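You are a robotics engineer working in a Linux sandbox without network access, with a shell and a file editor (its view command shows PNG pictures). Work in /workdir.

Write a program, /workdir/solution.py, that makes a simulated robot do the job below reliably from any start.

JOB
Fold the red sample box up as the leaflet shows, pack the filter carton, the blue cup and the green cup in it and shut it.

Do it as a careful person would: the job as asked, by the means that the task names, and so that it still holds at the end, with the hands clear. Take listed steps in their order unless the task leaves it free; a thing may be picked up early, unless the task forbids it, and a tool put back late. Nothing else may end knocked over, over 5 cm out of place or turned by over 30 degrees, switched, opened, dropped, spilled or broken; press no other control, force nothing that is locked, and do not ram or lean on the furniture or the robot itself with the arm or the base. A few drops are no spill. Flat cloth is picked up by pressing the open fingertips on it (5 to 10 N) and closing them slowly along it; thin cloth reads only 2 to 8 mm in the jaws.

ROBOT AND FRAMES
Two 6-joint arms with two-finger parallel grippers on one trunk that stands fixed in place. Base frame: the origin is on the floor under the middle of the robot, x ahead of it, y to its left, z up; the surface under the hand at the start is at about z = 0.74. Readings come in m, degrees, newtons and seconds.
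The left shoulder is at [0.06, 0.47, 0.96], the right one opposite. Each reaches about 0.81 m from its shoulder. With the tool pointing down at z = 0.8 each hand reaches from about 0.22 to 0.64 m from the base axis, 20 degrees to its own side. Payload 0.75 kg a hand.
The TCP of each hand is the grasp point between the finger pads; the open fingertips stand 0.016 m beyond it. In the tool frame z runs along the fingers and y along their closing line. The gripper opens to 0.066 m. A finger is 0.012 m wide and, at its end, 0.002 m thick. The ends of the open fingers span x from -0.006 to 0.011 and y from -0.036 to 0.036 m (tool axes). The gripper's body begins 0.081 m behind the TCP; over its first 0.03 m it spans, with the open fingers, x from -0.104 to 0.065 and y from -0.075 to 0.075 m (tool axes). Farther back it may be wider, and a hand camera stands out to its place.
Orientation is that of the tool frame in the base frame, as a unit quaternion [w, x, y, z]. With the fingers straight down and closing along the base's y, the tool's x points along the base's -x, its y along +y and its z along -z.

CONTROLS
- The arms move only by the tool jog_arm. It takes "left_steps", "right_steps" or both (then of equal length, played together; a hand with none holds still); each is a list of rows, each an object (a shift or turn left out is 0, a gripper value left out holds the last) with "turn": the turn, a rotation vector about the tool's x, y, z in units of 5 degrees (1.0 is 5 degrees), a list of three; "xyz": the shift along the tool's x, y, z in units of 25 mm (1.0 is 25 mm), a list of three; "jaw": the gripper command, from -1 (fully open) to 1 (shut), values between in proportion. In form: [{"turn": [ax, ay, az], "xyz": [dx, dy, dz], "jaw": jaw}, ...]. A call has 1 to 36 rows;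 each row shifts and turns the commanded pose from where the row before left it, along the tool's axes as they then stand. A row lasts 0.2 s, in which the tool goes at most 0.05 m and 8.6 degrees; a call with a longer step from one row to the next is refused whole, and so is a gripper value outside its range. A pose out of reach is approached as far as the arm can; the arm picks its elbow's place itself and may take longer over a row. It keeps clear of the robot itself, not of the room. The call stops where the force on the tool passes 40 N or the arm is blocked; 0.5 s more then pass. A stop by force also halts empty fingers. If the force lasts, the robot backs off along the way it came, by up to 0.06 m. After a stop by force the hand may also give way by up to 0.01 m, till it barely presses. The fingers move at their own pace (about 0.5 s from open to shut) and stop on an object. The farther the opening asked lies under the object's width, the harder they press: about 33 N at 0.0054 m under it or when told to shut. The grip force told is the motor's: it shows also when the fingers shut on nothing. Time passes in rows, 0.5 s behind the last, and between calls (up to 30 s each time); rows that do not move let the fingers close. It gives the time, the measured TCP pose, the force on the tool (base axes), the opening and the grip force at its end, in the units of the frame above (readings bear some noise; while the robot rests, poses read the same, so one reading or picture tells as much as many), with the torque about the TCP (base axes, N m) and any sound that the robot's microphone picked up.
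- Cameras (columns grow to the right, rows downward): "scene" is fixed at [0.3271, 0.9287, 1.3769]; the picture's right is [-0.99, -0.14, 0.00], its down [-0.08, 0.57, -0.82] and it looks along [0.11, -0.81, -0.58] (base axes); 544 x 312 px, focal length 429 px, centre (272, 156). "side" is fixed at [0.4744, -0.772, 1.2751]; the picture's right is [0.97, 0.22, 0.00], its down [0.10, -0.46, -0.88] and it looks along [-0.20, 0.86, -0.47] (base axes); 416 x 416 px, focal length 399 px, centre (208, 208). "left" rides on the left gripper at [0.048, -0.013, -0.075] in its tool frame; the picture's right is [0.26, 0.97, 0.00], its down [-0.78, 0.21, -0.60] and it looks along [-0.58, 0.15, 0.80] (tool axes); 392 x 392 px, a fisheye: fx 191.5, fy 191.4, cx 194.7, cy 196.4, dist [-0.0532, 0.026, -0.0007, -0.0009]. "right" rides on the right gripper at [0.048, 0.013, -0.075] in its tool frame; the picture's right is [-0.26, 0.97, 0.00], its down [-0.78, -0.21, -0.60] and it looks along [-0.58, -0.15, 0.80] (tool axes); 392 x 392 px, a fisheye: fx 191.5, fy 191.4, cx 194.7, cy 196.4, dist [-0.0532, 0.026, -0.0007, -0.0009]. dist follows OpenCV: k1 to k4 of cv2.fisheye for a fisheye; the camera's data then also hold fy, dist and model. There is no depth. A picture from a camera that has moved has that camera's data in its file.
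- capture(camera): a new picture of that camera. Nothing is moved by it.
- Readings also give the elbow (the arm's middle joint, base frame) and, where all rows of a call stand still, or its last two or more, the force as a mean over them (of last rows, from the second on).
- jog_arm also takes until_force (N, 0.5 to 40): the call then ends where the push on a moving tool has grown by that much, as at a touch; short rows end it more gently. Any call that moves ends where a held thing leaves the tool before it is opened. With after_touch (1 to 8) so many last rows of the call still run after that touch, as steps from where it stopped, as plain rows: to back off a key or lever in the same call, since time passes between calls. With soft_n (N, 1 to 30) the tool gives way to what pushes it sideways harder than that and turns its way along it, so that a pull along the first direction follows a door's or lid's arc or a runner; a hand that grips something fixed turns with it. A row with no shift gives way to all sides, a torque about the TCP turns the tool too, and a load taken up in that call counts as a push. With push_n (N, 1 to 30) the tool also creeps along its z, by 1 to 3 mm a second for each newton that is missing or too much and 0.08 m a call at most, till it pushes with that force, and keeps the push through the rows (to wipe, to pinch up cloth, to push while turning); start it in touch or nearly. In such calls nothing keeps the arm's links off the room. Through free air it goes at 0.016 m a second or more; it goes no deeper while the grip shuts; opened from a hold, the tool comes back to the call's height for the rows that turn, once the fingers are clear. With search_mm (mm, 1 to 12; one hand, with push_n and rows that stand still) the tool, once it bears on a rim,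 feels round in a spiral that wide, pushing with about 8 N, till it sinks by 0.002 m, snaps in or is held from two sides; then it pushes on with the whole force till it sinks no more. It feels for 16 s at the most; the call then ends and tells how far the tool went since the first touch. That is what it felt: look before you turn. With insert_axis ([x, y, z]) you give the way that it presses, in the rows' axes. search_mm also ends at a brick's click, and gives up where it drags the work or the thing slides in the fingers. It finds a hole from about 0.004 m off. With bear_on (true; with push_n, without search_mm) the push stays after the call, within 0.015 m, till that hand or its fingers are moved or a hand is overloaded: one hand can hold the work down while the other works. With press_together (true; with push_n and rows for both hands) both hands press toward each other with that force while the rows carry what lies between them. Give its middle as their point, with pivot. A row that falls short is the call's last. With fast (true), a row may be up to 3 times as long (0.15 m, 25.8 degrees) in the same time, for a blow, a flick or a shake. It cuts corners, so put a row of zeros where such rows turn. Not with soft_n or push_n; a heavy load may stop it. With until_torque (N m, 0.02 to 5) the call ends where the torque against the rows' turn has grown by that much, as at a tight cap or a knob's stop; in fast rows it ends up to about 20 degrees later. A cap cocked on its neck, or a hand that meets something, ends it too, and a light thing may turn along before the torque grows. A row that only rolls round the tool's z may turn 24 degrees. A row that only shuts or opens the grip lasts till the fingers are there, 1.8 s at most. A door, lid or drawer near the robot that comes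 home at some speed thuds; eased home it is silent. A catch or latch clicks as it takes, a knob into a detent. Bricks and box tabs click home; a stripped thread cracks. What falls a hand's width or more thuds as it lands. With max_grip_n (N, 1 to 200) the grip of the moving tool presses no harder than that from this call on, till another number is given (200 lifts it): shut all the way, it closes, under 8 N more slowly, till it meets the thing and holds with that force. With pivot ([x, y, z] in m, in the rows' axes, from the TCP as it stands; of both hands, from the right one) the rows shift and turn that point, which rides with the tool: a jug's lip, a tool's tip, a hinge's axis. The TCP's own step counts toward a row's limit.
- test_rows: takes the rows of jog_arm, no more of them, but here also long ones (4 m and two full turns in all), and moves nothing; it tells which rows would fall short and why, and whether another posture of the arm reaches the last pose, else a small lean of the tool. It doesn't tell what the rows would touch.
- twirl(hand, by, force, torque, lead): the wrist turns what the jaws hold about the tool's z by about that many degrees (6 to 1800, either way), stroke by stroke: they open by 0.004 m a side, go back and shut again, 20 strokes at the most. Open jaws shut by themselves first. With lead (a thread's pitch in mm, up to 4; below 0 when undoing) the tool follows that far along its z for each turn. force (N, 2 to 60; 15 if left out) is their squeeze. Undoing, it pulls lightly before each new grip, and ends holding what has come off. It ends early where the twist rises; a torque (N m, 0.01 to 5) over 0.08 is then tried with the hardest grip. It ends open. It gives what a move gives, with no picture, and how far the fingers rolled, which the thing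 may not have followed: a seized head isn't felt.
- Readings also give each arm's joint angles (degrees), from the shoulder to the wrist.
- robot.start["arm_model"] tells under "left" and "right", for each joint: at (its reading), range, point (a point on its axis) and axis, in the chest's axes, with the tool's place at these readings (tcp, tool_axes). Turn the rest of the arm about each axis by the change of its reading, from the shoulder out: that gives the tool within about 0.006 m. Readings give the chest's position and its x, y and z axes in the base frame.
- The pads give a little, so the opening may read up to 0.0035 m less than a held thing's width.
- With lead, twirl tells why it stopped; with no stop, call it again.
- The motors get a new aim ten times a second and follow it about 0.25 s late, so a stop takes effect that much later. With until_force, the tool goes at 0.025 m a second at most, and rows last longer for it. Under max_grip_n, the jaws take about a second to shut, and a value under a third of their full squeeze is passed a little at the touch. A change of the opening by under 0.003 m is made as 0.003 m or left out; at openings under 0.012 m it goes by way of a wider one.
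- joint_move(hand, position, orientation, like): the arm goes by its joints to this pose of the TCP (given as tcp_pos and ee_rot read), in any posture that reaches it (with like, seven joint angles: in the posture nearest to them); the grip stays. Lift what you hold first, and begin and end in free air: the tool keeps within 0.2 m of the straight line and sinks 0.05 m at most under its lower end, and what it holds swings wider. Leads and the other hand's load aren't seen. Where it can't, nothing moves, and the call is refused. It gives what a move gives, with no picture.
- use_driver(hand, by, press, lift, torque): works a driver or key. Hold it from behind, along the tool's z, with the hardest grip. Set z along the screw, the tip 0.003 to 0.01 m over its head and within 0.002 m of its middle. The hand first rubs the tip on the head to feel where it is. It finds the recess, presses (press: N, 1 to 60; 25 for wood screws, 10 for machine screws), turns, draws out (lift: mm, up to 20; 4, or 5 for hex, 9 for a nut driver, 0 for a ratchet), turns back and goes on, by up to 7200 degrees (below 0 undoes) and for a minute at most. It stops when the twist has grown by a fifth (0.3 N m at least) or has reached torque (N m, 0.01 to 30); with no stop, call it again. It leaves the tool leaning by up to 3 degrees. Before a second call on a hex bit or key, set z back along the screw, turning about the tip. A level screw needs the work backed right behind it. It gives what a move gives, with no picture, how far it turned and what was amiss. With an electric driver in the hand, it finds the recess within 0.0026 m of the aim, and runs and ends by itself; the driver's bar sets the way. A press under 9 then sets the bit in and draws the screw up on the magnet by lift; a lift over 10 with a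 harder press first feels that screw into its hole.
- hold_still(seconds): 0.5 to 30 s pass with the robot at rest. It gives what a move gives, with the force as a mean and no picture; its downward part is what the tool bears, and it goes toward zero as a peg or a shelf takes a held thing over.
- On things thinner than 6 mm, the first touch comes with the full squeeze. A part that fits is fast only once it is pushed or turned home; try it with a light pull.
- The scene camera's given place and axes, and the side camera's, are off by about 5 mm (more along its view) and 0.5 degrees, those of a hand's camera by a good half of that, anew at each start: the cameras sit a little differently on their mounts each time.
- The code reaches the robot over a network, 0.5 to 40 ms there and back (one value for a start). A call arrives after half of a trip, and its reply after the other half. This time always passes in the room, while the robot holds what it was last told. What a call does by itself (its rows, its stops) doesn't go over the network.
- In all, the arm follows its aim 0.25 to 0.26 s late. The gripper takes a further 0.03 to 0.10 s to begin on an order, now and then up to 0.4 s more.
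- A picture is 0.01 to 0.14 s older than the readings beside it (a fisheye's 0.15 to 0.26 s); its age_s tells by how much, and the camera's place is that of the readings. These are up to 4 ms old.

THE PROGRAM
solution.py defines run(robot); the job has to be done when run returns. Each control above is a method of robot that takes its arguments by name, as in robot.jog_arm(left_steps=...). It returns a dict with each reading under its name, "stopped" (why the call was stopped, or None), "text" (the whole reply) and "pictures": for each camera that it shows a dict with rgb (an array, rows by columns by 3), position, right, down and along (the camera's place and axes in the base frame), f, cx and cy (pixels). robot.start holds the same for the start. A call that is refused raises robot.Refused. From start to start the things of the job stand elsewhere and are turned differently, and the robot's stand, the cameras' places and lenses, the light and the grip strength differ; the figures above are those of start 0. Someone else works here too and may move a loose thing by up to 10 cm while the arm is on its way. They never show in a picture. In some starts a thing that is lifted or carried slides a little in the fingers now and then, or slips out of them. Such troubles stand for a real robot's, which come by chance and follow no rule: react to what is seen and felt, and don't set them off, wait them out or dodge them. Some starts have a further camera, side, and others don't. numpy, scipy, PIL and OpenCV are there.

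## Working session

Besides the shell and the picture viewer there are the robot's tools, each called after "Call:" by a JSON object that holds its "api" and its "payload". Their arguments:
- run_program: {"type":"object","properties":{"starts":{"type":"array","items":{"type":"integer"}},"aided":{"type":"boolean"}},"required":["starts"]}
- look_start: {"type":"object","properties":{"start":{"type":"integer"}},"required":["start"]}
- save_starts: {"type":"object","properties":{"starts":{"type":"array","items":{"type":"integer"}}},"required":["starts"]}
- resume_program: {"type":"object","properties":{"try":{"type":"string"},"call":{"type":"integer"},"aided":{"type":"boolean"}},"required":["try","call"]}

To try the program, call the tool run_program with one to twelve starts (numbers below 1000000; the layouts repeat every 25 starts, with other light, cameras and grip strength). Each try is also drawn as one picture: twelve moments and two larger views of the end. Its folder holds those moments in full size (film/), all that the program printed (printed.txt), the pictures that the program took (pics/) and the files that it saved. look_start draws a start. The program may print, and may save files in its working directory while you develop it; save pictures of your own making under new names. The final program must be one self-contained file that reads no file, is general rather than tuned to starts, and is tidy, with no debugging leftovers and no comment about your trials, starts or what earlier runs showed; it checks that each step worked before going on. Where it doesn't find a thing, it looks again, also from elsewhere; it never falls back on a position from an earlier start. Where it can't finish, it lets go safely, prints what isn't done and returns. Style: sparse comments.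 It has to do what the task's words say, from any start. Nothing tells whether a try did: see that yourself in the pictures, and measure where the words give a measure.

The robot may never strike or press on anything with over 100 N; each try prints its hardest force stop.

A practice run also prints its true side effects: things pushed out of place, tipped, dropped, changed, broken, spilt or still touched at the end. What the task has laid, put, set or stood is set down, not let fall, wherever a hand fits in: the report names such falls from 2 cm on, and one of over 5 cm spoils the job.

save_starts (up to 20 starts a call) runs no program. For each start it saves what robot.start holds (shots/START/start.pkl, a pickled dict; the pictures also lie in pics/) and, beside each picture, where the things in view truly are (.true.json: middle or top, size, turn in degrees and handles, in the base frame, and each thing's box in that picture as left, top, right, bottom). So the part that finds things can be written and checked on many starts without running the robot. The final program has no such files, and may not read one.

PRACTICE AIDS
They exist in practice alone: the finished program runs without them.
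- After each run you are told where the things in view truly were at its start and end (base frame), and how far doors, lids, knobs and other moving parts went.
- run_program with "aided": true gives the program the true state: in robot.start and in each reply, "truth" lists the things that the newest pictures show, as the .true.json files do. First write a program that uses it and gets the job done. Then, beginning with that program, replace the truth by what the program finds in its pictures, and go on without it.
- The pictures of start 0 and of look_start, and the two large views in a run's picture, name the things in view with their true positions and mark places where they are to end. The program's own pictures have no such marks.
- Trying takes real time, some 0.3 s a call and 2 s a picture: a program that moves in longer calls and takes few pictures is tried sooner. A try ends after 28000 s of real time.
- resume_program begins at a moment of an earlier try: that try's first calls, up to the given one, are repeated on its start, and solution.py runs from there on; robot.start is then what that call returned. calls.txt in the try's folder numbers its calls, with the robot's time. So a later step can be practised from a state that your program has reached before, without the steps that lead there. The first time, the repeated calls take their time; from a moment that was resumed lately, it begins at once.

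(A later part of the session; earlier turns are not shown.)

```bash
cd /workdir; ls; wc -l src/*.py; cat runs/074_start16/log.txt | tail -120
```

```text
L
__pycache__
ed.py
go
log.txt
mk
mk.py
off.py
old
pics
runs
shots
show.py
solution.py
src
start0
t10.py
t11.py
t12.py
t13.py
t14.py
t15.py
t16.py
t17.py
t18.py
t19.py
t20.py
t21.py
t22.py
t23.py
t24.py
t25.py
t26.py
t27.py
t28.py
t29.py
t30.py
t31.py
t32.py
t33.py
t34.py
t35.py
t36.py
t37.py
t38.py
t39.py
t40.py
t41.py
t42.py
t43.py
t44.py
t45.py
t46.py
t47.py
t48.py
t7.py
t8.py
t9.py
tl.py
v
vt.py
x1.py
x10.py
x2.py
x3.py
x4.py
x5.py
x6.py
x7.py
x8.py
x9.py
  182 src/a_base.py
  128 src/b_box.py
   66 src/b_items.py
  189 src/c_arm.py
   41 src/d_map.py
  180 src/d_track.py
  304 src/e_robot.py
  652 src/g_job.py
   96 src/z_dev.py
 1838 total
[809] look fold_ear d=1 err [0.1, 0.6, -0.5] feR=85(87)
[809] done feR=87
MARK 10 502
STEP 10 lock the front wall
[822] look clamp d=2 err [1.6, 0.3, -0.4] sR=83(82)
[827] clamped r aim [0.0, -94.7, 29.3] err [-0.3, 0.1, -0.5] F [3.0, -0.0, 6.0] w 1.7  box [-2.0, 1.0, 0.0]
[832] look slide d=3 err [-0.6, -0.4, -0.3]
[837] look raise_front d=0 err [-1.6, -0.5, -0.4]
[850] under l aim [-145.0, 74.0, 3.8] err [1.1, -0.1, -1.4] F [-4.0, 2.0, 4.0] w 66.0 back=1 front=1 sR=84 box [1.0, -2.0, 0.0] tilt 2 0.7
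choice right [(25, -40, 3.0), -50, 15, -90] 11.2
[859] look press d=3 err [0.5, -0.7, -0.6]
[866] look raise_front d=2 err [-1.0, -0.3, -0.5] front=0(7)
[875] raised l aim [-62.3, 44.0, 93.7] err [1.2, 5.2, -2.2] F [-15.0, 9.0, 1.0] w 66.0 r aim [24.4, -37.9, 3.5] err [1.0, -0.4, -0.7] F [-1.0, -7.0, 28.0] w 0.0 feL=89 back=0 front=89 feR=89 top=5 inner=4
[882] look raise_front d=1 err [-0.3, 0.2, -0.3] front=46(48)
[890] roll l aim [-98.5, 44.0, 90.6] err [1.8, 2.6, 12.2] F [-9.0, 8.0, 2.0] w 49.6 feL=87 front=48 feR=87 top=1 inner=1
[893] roll l aim [-53.7, 44.0, 95.6] err [5.2, 9.9, 11.4] F [-11.0, 8.0, 1.0] w 49.6 
[895] roll l aim [-41.2, 44.0, 90.6] err [3.2, 8.9, 8.0] F [-12.0, 7.0, 1.0] w 49.6 
[896] roll l aim [-33.4, 44.0, 81.4] err [0.9, 5.9, 5.7] F [-11.0, 7.0, 2.0] w 49.6 
[898] roll l aim [-25.7, 44.0, 67.9] err [-2.2, 2.7, 5.7] F [-11.0, 9.0, 3.0] w 49.6 
[899] roll l aim [-26.1, 44.0, 55.2] err [-2.6, 4.3, 3.3] F [-1.0, 0.0, 4.0] w 49.6 
[900] roll l aim [-25.9, 44.0, 47.4] err [-4.6, 0.2, 3.7] F [-12.0, 8.0, 2.0] w 49.6 
[901] roll l aim [-22.9, 44.0, 32.4] err [-6.6, -2.0, 3.3] F [-14.0, 9.0, 2.0] w 46.9 
[902] roll l aim [-27.2, 44.0, 20.3] err [-5.8, -1.6, 5.7] F [-16.0, 10.0, 3.0] w 43.9 
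[903] roll l aim [-31.6, 44.0, 16.3] err [-5.6, -1.1, 3.9] F [12.0, -6.0, -2.0] w 37.7 front=46
[904] roll l aim [-36.5, 44.0, 12.9] err [-4.7, -0.7, 4.2] F [22.0, -11.0, -6.0] w 34.7 front=41
[905] roll l aim [-40.4, 44.0, 10.9] err [-4.7, -1.7, 4.5] F [21.0, -11.0, -6.0] w 27.5 front=40
[906] pinched l aim [-40.4, 44.0, 10.9] err [-5.2, -2.3, 4.5] F [8.0, -4.0, -0.0] w 1.7 feL=89
[907] rock l aim [-65.6, 44.0, 9.0] err [-1.2, -2.3, 6.4] F [21.0, -13.0, -3.0] w 2.4 feL=86 box [0.0, 2.0, 1.0]
[909] rock l aim [-65.6, 44.0, 9.0] err [-2.1, -1.7, 9.8] F [-14.0, 7.0, 1.0] w 1.7 sL=74 feL=88 box [-1.0, 2.0, 2.0]
[910] rock l aim [-65.6, 44.0, 9.0] err [-2.8, -2.0, 8.6] F [15.0, -11.0, -4.0] w 2.4 sL=75 feL=86 box [-1.0, 2.0, 2.0]
[911] rock l aim [-65.6, 44.0, 9.0] err [-1.2, -1.2, 11.1] F [-16.0, 9.0, 4.0] w 1.7 sL=72 feL=89 box [-1.0, 2.0, 2.0]
choice right [(-59.5, -30, 54), np.float64(-60.10174159886783), 25, 90] 4.7
[927] pressed l aim [-65.6, 44.0, 9.0] err [-0.8, -1.8, 11.2] F [-6.0, 3.0, 3.0] w 1.7 r aim [-59.5, -30.0, 54.8] err [-0.4, -7.9, -13.1] F [-0.0, 3.0, 12.0] w 0.0 sR=90
[928] eased l aim [-65.6, 44.0, 9.0] err [-0.9, -1.4, 12.2] F [-14.0, 8.0, 0.0] w 13.9 r aim [-59.5, -30.0, 54.8] err [-0.3, -7.8, -13.4] F [-1.0, 3.0, 10.0] w 0.0 feL=87
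[931] rock l aim [-65.6, 44.0, 9.0] err [-2.2, -3.8, 11.1] F [16.0, -11.0, -2.0] w 1.7 sL=73 feL=88 back=-1 sR=92 feR=88 box [-2.0, -0.0, 1.0] tilt 6 0.7
[932] rock l aim [-65.6, 44.0, 9.0] err [-2.1, -4.4, 11.5] F [-15.0, 8.0, 3.0] w 1.7 back=-0 box [-3.0, -0.0, 2.0]
[934] rock l aim [-65.6, 44.0, 9.0] err [-3.5, -4.7, 11.0] F [12.0, -9.0, -5.0] w 1.7  box [-3.0, -0.0, 2.0] tilt 6 0.7
[935] rock l aim [-65.6, 44.0, 9.0] err [-3.1, -5.6, 11.3] F [-16.0, 8.0, 2.0] w 2.0 feL=88 box [-4.0, -1.0, 2.0]
[935] pressed l aim [-65.6, 44.0, 9.0] err [-3.1, -5.6, 11.3] F [-16.0, 8.0, 2.0] w 2.0 r aim [-59.5, -30.0, 54.8] err [0.9, -9.0, -15.5] F [1.0, 3.0, 9.0] w 0.0  box [-4.0, -1.0, 2.0]
[937] eased l aim [-65.6, 44.0, 9.0] err [-3.2, -5.8, 12.4] F [-14.0, 8.0, 1.0] w 13.9 r aim [-59.5, -30.0, 54.8] err [0.9, -9.0, -15.6] F [1.0, 2.0, 9.0] w 0.0  box [-4.0, -1.0, 2.0]
[940] rock l aim [-65.6, 44.0, 9.0] err [-3.2, -6.0, 11.1] F [16.0, -10.0, -3.0] w 1.7 sL=74 feL=88 box [-4.0, -1.0, 1.0] tilt 6 0.7
[941] rock l aim [-65.6, 44.0, 9.0] err [-2.4, -6.4, 11.9] F [-14.0, 7.0, 4.0] w 2.0 feL=88 box [-4.0, -2.0, 2.0]
[942] rock l aim [-65.6, 44.0, 9.0] err [-3.6, -6.8, 11.4] F [15.0, -11.0, -4.0] w 1.7 feL=88 box [-4.0, -2.0, 2.0] tilt 6 0.7
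[944] rock l aim [-65.6, 44.0, 9.0] err [-4.2, -7.5, 11.4] F [-17.0, 8.0, 1.0] w 2.0 feL=87 box [-5.0, -1.0, 2.0]
[944] pressed l aim [-65.6, 44.0, 9.0] err [-4.2, -7.5, 11.4] F [-17.0, 8.0, 1.0] w 2.0 r aim [-59.5, -30.0, 54.8] err [0.5, -9.3, -16.1] F [1.0, 4.0, 8.0] w 0.0  box [-5.0, -1.0, 2.0]
[946] eased l aim [-65.6, 44.0, 9.0] err [-4.0, -7.4, 12.7] F [-14.0, 8.0, 0.0] w 13.9 r aim [-59.5, -30.0, 54.8] err [0.5, -9.5, -16.1] F [0.0, 3.0, 8.0] w 0.0  box [-5.0, -2.0, 2.0]
[948] rock l aim [-65.6, 44.0, 9.0] err [-4.4, -7.8, 11.7] F [14.0, -11.0, -3.0] w 2.0 sL=75 feL=88 back=-1 box [-5.0, -2.0, 2.0] tilt 5 0.7
[950] rock l aim [-65.6, 44.0, 9.0] err [-3.6, -8.2, 12.5] F [-16.0, 7.0, 1.0] w 2.0 back=0 box [-5.0, -2.0, 2.0]
[951] rock l aim [-65.6, 44.0, 9.0] err [-5.3, -8.2, 12.0] F [17.0, -12.0, -4.0] w 1.7 back=-1 box [-5.0, -2.0, 2.0] tilt 6 0.7
[952] rock l aim [-65.6, 44.0, 9.0] err [-4.8, -9.4, 12.1] F [-17.0, 6.0, 1.0] w 2.0 back=0 box [-6.0, -2.0, 2.0]
[952] pressed l aim [-65.6, 44.0, 9.0] err [-4.8, -9.4, 12.1] F [-17.0, 6.0, 1.0] w 2.0 r aim [-59.5, -30.0, 54.8] err [-0.5, -9.9, -16.4] F [1.0, 2.0, 7.0] w 0.0  box [-6.0, -2.0, 2.0]
[955] eased l aim [-65.6, 44.0, 9.0] err [-4.5, -9.2, 13.4] F [-14.0, 9.0, 1.0] w 13.9 r aim [-59.5, -30.0, 54.8] err [-0.5, -9.9, -16.5] F [0.0, 2.0, 8.0] w 0.0 feL=87 box [-6.0, -3.0, 2.0]
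[957] rock l aim [-65.6, 44.0, 9.0] err [-4.3, -9.8, 12.7] F [14.0, -12.0, -3.0] w 2.0 feL=88 back=-1 box [-6.0, -4.0, 2.0] tilt 6 0.7
[959] rock l aim [-65.6, 44.0, 9.0] err [-3.5, -10.2, 12.8] F [-16.0, 7.0, 3.0] w 2.0 sL=76 back=0 box [-6.0, -4.0, 2.0]
[960] rock l aim [-65.6, 44.0, 9.0] err [-5.4, -10.3, 12.7] F [14.0, -12.0, -4.0] w 1.7 feL=87 back=-1 box [-6.0, -3.0, 2.0] tilt 6 0.7
[961] rock l aim [-65.6, 44.0, 9.0] err [-4.6, -10.9, 12.6] F [-14.0, 4.0, 2.0] w 2.0 back=0 box [-7.0, -3.0, 2.0]
[973] look fold_front d=7 err [-1.3, 0.4, -0.8] front=27(40) top=88(1) inner=91(1) sL=89(76)
TROUBLE the tabs did not click
align left
align left
align right
[993] look inspect d=1 err [-1.0, -1.0, -0.7] front=38(40) top=2(1) inner=5(1) sL=89(76)
[1030] look inspect d=0 err [-0.8, -0.8, -0.7] front=39(40) top=-12(1) inner=18(1) sL=89(76)
choice right [(25, -40, 3.0), -50, 15, -90] 11.4
[1063] look press d=1 err [-1.8, -1.5, -0.8] top=-12(1) inner=18(1) sL=89(76)
align left
[1081] roll l aim [-98.5, 44.0, 90.6] err [3.5, 1.5, 30.0] F [-9.0, 7.0, 1.0] w 50.0 sR=84 feR=87 box [2.0, 0.0, 1.0]
[1084] roll l aim [-53.7, 44.0, 95.6] err [7.1, 8.0, 29.3] F [-11.0, 7.0, 0.0] w 50.0  box [2.0, 0.0, 1.0]
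[1085] roll l aim [-41.2, 44.0, 90.6] err [4.3, 8.1, 26.5] F [-9.0, 6.0, 1.0] w 50.0  box [2.0, 0.0, 1.0]
[1086] roll l aim [-33.4, 44.0, 81.4] err [2.7, 5.1, 24.4] F [-11.0, 7.0, 2.0] w 50.0  box [2.0, 0.0, 1.0]
[1088] roll l aim [-25.7, 44.0, 67.9] err [-0.2, 2.5, 24.0] F [-12.0, 7.0, 3.0] w 50.0  box [2.0, 0.0, 1.0]
[1089] roll l aim [-26.1, 44.0, 55.2] err [-0.3, 3.7, 22.3] F [2.0, 0.0, 4.0] w 50.0  box [2.0, 0.0, 1.0]
[1090] roll l aim [-25.9, 44.0, 47.4] err [-2.7, 0.6, 22.4] F [-12.0, 8.0, 2.0] w 50.0  box [2.0, 0.0, 1.0]
[1091] roll l aim [-22.9, 44.0, 32.4] err [-3.9, -2.6, 22.0] F [-14.0, 8.0, 2.0] w 46.9  box [2.0, 0.0, 1.0]
[1093] roll l aim [-27.2, 44.0, 20.3] err [-2.9, -2.8, 24.1] F [-17.0, 10.0, 1.0] w 42.8  box [2.0, 0.0, 1.0]
[1094] roll l aim [-31.6, 44.0, 16.3] err [-3.2, -2.8, 23.2] F [3.0, -1.0, -0.0] w 37.1  box [2.0, 0.0, 1.0]
[1096] roll l aim [-36.5, 44.0, 12.9] err [-3.0, -5.2, 24.6] F [16.0, -9.0, -3.0] w 33.0  box [2.0, 0.0, 1.0]
[1097] roll l aim [-40.4, 44.0, 10.9] err [-3.7, -4.9, 23.5] F [17.0, -9.0, -5.0] w 27.9  box [2.0, 0.0, 1.0]
[1098] pinched l aim [-40.4, 44.0, 10.9] err [-3.3, -4.9, 22.9] F [19.0, -10.0, 1.0] w 1.7 feL=90 box [2.0, 0.0, 1.0]
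[1100] rock l aim [-65.6, 44.0, 9.0] err [0.7, -2.4, 26.8] F [20.0, -12.0, -6.0] w 3.1 sL=74 feL=85 box [2.0, 0.0, 1.0]
[1101] rock l aim [-65.6, 44.0, 9.0] err [4.6, 2.0, 31.6] F [-15.0, 9.0, 3.0] w 2.0 sL=68 feL=90 box [2.0, 0.0, 1.0]
[1102] rock l aim [-65.6, 44.0, 9.0] err [3.0, 0.4, 29.6] F [14.0, -7.0, -5.0] w 2.7 sL=70 feL=88 box [2.0, 0.0, 1.0]
[1104] rock l aim [-65.6, 44.0, 9.0] err [4.6, 1.5, 30.9] F [-15.0, 9.0, 3.0] w 2.0 sL=68 feL=90 box [2.0, 0.0, 1.0]
choice right [(-59.5, -30, 54), np.float64(-58.62579032268229), 25, 90] 4.5
[1120] pressed l aim [-65.6, 44.0, 9.0] err [4.6, 0.1, 31.1] F [-6.0, 4.0, 3.0] w 2.0 r aim [-59.5, -30.0, 54.8] err [1.0, -5.5, -13.9] F [0.0, 0.0, 8.0] w 0.0 sR=91 feR=87
[1121] eased l aim [-65.6, 44.0, 9.0] err [4.1, 0.4, 31.1] F [-6.0, 3.0, 0.0] w 13.9 r aim [-59.5, -30.0, 54.8] err [1.1, -5.5, -14.0] F [0.0, 1.0, 8.0] w 0.0 feL=87
[1124] rock l aim [-65.6, 44.0, 9.0] err [1.5, -1.7, 30.6] F [15.0, -9.0, -2.0] w 2.0 feL=90 back=-1 sR=92 feR=88 box [0.0, -2.0, 1.0] tilt 6 0.7
[1126] rock l aim [-65.6, 44.0, 9.0] err [0.5, -5.6, 30.8] F [-15.0, 7.0, 3.0] w 2.0 feL=88 back=0 box [-2.0, -4.0, 2.0]
[1127] rock l aim [-65.6, 44.0, 9.0] err [-1.1, -5.9, 30.3] F [13.0, -10.0, -4.0] w 2.0  box [-2.0, -5.0, 2.0] tilt 6 0.7
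[1128] rock l aim [-65.6, 44.0, 9.0] err [-0.2, -6.5, 30.8] F [-16.0, 7.0, 1.0] w 2.0  box [-2.0, -4.0, 2.0]
[1128] pressed l aim [-65.6, 44.0, 9.0] err [-0.2, -6.5, 30.8] F [-16.0, 7.0, 1.0] w 2.0 r aim [-59.5, -30.0, 54.8] err [1.0, -7.9, -17.0] F [0.0, 3.0, 6.0] w 0.0  box [-2.0, -4.0, 2.0]
[1130] eased l aim [-65.6, 44.0, 9.0] err [-0.4, -6.1, 31.2] F [-12.0, 7.0, -0.0] w 13.9 r aim [-59.5, -30.0, 54.8] err [1.0, -7.9, -17.0] F [-0.0, 2.0, 7.0] w 0.0 feL=87 box [-2.0, -4.0, 2.0]
[1133] rock l aim [-65.6, 44.0, 9.0] err [0.4, -5.9, 30.4] F [16.0, -11.0, -2.0] w 2.0 sL=70 feL=91 back=-1 box [-2.0, -5.0, 2.0] tilt 6 0.7
[1134] rock l aim [-65.6, 44.0, 9.0] err [1.6, -5.8, 30.9] F [-13.0, 5.0, 2.0] w 2.0 feL=88 back=0 box [-2.0, -5.0, 2.0]
[1136] rock l aim [-65.6, 44.0, 9.0] err [-0.6, -6.7, 29.7] F [15.0, -11.0, -3.0] w 2.0 sL=70 back=-1 box [-2.0, -5.0, 2.0] tilt 5 0.7
[1137] rock l aim [-65.6, 44.0, 9.0] err [0.9, -6.5, 30.6] F [-9.0, 4.0, 2.0] w 2.0 back=0 box [-2.0, -5.0, 2.0]
[1137] pressed l aim [-65.6, 44.0, 9.0] err [0.9, -6.5, 30.6] F [-9.0, 4.0, 2.0] w 2.0 r aim [-59.5, -30.0, 54.8] err [-0.6, -7.8, -17.0] F [0.0, 1.0, 7.0] w 0.0  box [-2.0, -5.0, 2.0]
[1139] eased l aim [-65.6, 44.0, 9.0] err [0.7, -6.1, 31.1] F [-12.0, 7.0, -0.0] w 13.9 r aim [-59.5, -30.0, 54.8] err [-0.6, -7.7, -17.0] F [-1.0, -0.0, 7.0] w 0.0 feL=87 box [-2.0, -5.0, 2.0]
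[1142] rock l aim [-65.6, 44.0, 9.0] err [-1.3, -5.8, 30.4] F [15.0, -11.0, -3.0] w 2.0 feL=89 back=-1 box [-2.0, -4.0, 2.0] tilt 6 0.7
[1143] rock l aim [-65.6, 44.0, 9.0] err [-0.4, -5.7, 30.8] F [-15.0, 7.0, 2.0] w 2.0 feL=87 back=0 box [0.0, -4.0, 3.0]
[1144] rock l aim [-65.6, 44.0, 9.0] err [-0.7, -6.2, 30.4] F [15.0, -10.0, -3.0] w 2.0  box [1.0, -5.0, 3.0] tilt 5 0.7
[1146] rock l aim [-65.6, 44.0, 9.0] err [0.1, -6.3, 30.5] F [-16.0, 7.0, 2.0] w 2.0 feL=86 box [1.0, -4.0, 4.0]
[1146] pressed l aim [-65.6, 44.0, 9.0] err [0.1, -6.3, 30.5] F [-16.0, 7.0, 2.0] w 2.0 r aim [-59.5, -30.0, 54.8] err [-0.3, -7.5, -17.1] F [-1.0, 1.0, 7.0] w 0.0  box [1.0, -4.0, 4.0]
[1148] eased l aim [-65.6, 44.0, 9.0] err [-0.3, -5.9, 30.8] F [-13.0, 7.0, -0.0] w 13.9 r aim [-59.5, -30.0, 54.8] err [-0.3, -7.5, -17.1] F [1.0, -0.0, 8.0] w 0.0 feL=87 box [1.0, -4.0, 4.0]
[1151] rock l aim [-65.6, 44.0, 9.0] err [1.6, -1.9, 29.9] F [15.0, -10.0, -3.0] w 1.7 feL=74 back=-1 front=39 sR=84 feR=87 box [29.0, 2.0, 16.0] tilt 1 0.7
[1152] rock l aim [-65.6, 44.0, 9.0] err [4.3, 2.1, 31.7] F [-16.0, 9.0, 4.0] w 2.0 sL=72 feL=78 back=1 front=38 box [27.0, 5.0, 13.0] tilt 1 0.7
[1153] rock l aim [-65.6, 44.0, 9.0] err [0.6, -0.5, 26.1] F [17.0, -10.0, -6.0] w 1.7 sL=74 feL=74 back=-1 box [32.0, 6.0, 16.0] tilt 3 0.7
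[1155] rock l aim [-65.6, 44.0, 9.0] err [2.5, -1.2, 30.2] F [-16.0, 8.0, 2.0] w 2.0 sL=76 back=2 front=32 box [31.0, 7.0, 17.0] tilt 2 0.7
[1166] look fold_front d=44 err [-0.4, 0.1, -0.7] front=19(37) top=88(1) inner=91(1) sL=89(76) feL=90(76)
TROUBLE the tabs did not click
align left
align left
align right
[1186] look inspect d=1 err [-0.3, -1.1, -0.6] front=36(37) top=1(1) inner=3(1) sL=89(76) feL=90(76)
[1222] look inspect d=1 err [-0.2, -1.7, -0.6] front=36(37) top=1(1) inner=3(1) sL=89(76) feL=90(76)
choice right [(25, -25, 3.0), -75, 25, 90] 17.3
[1257] look press d=0 err [-0.6, -1.5, -0.6] sL=89(76) feL=90(76)
align left
END 755 1273.9 real 786
```

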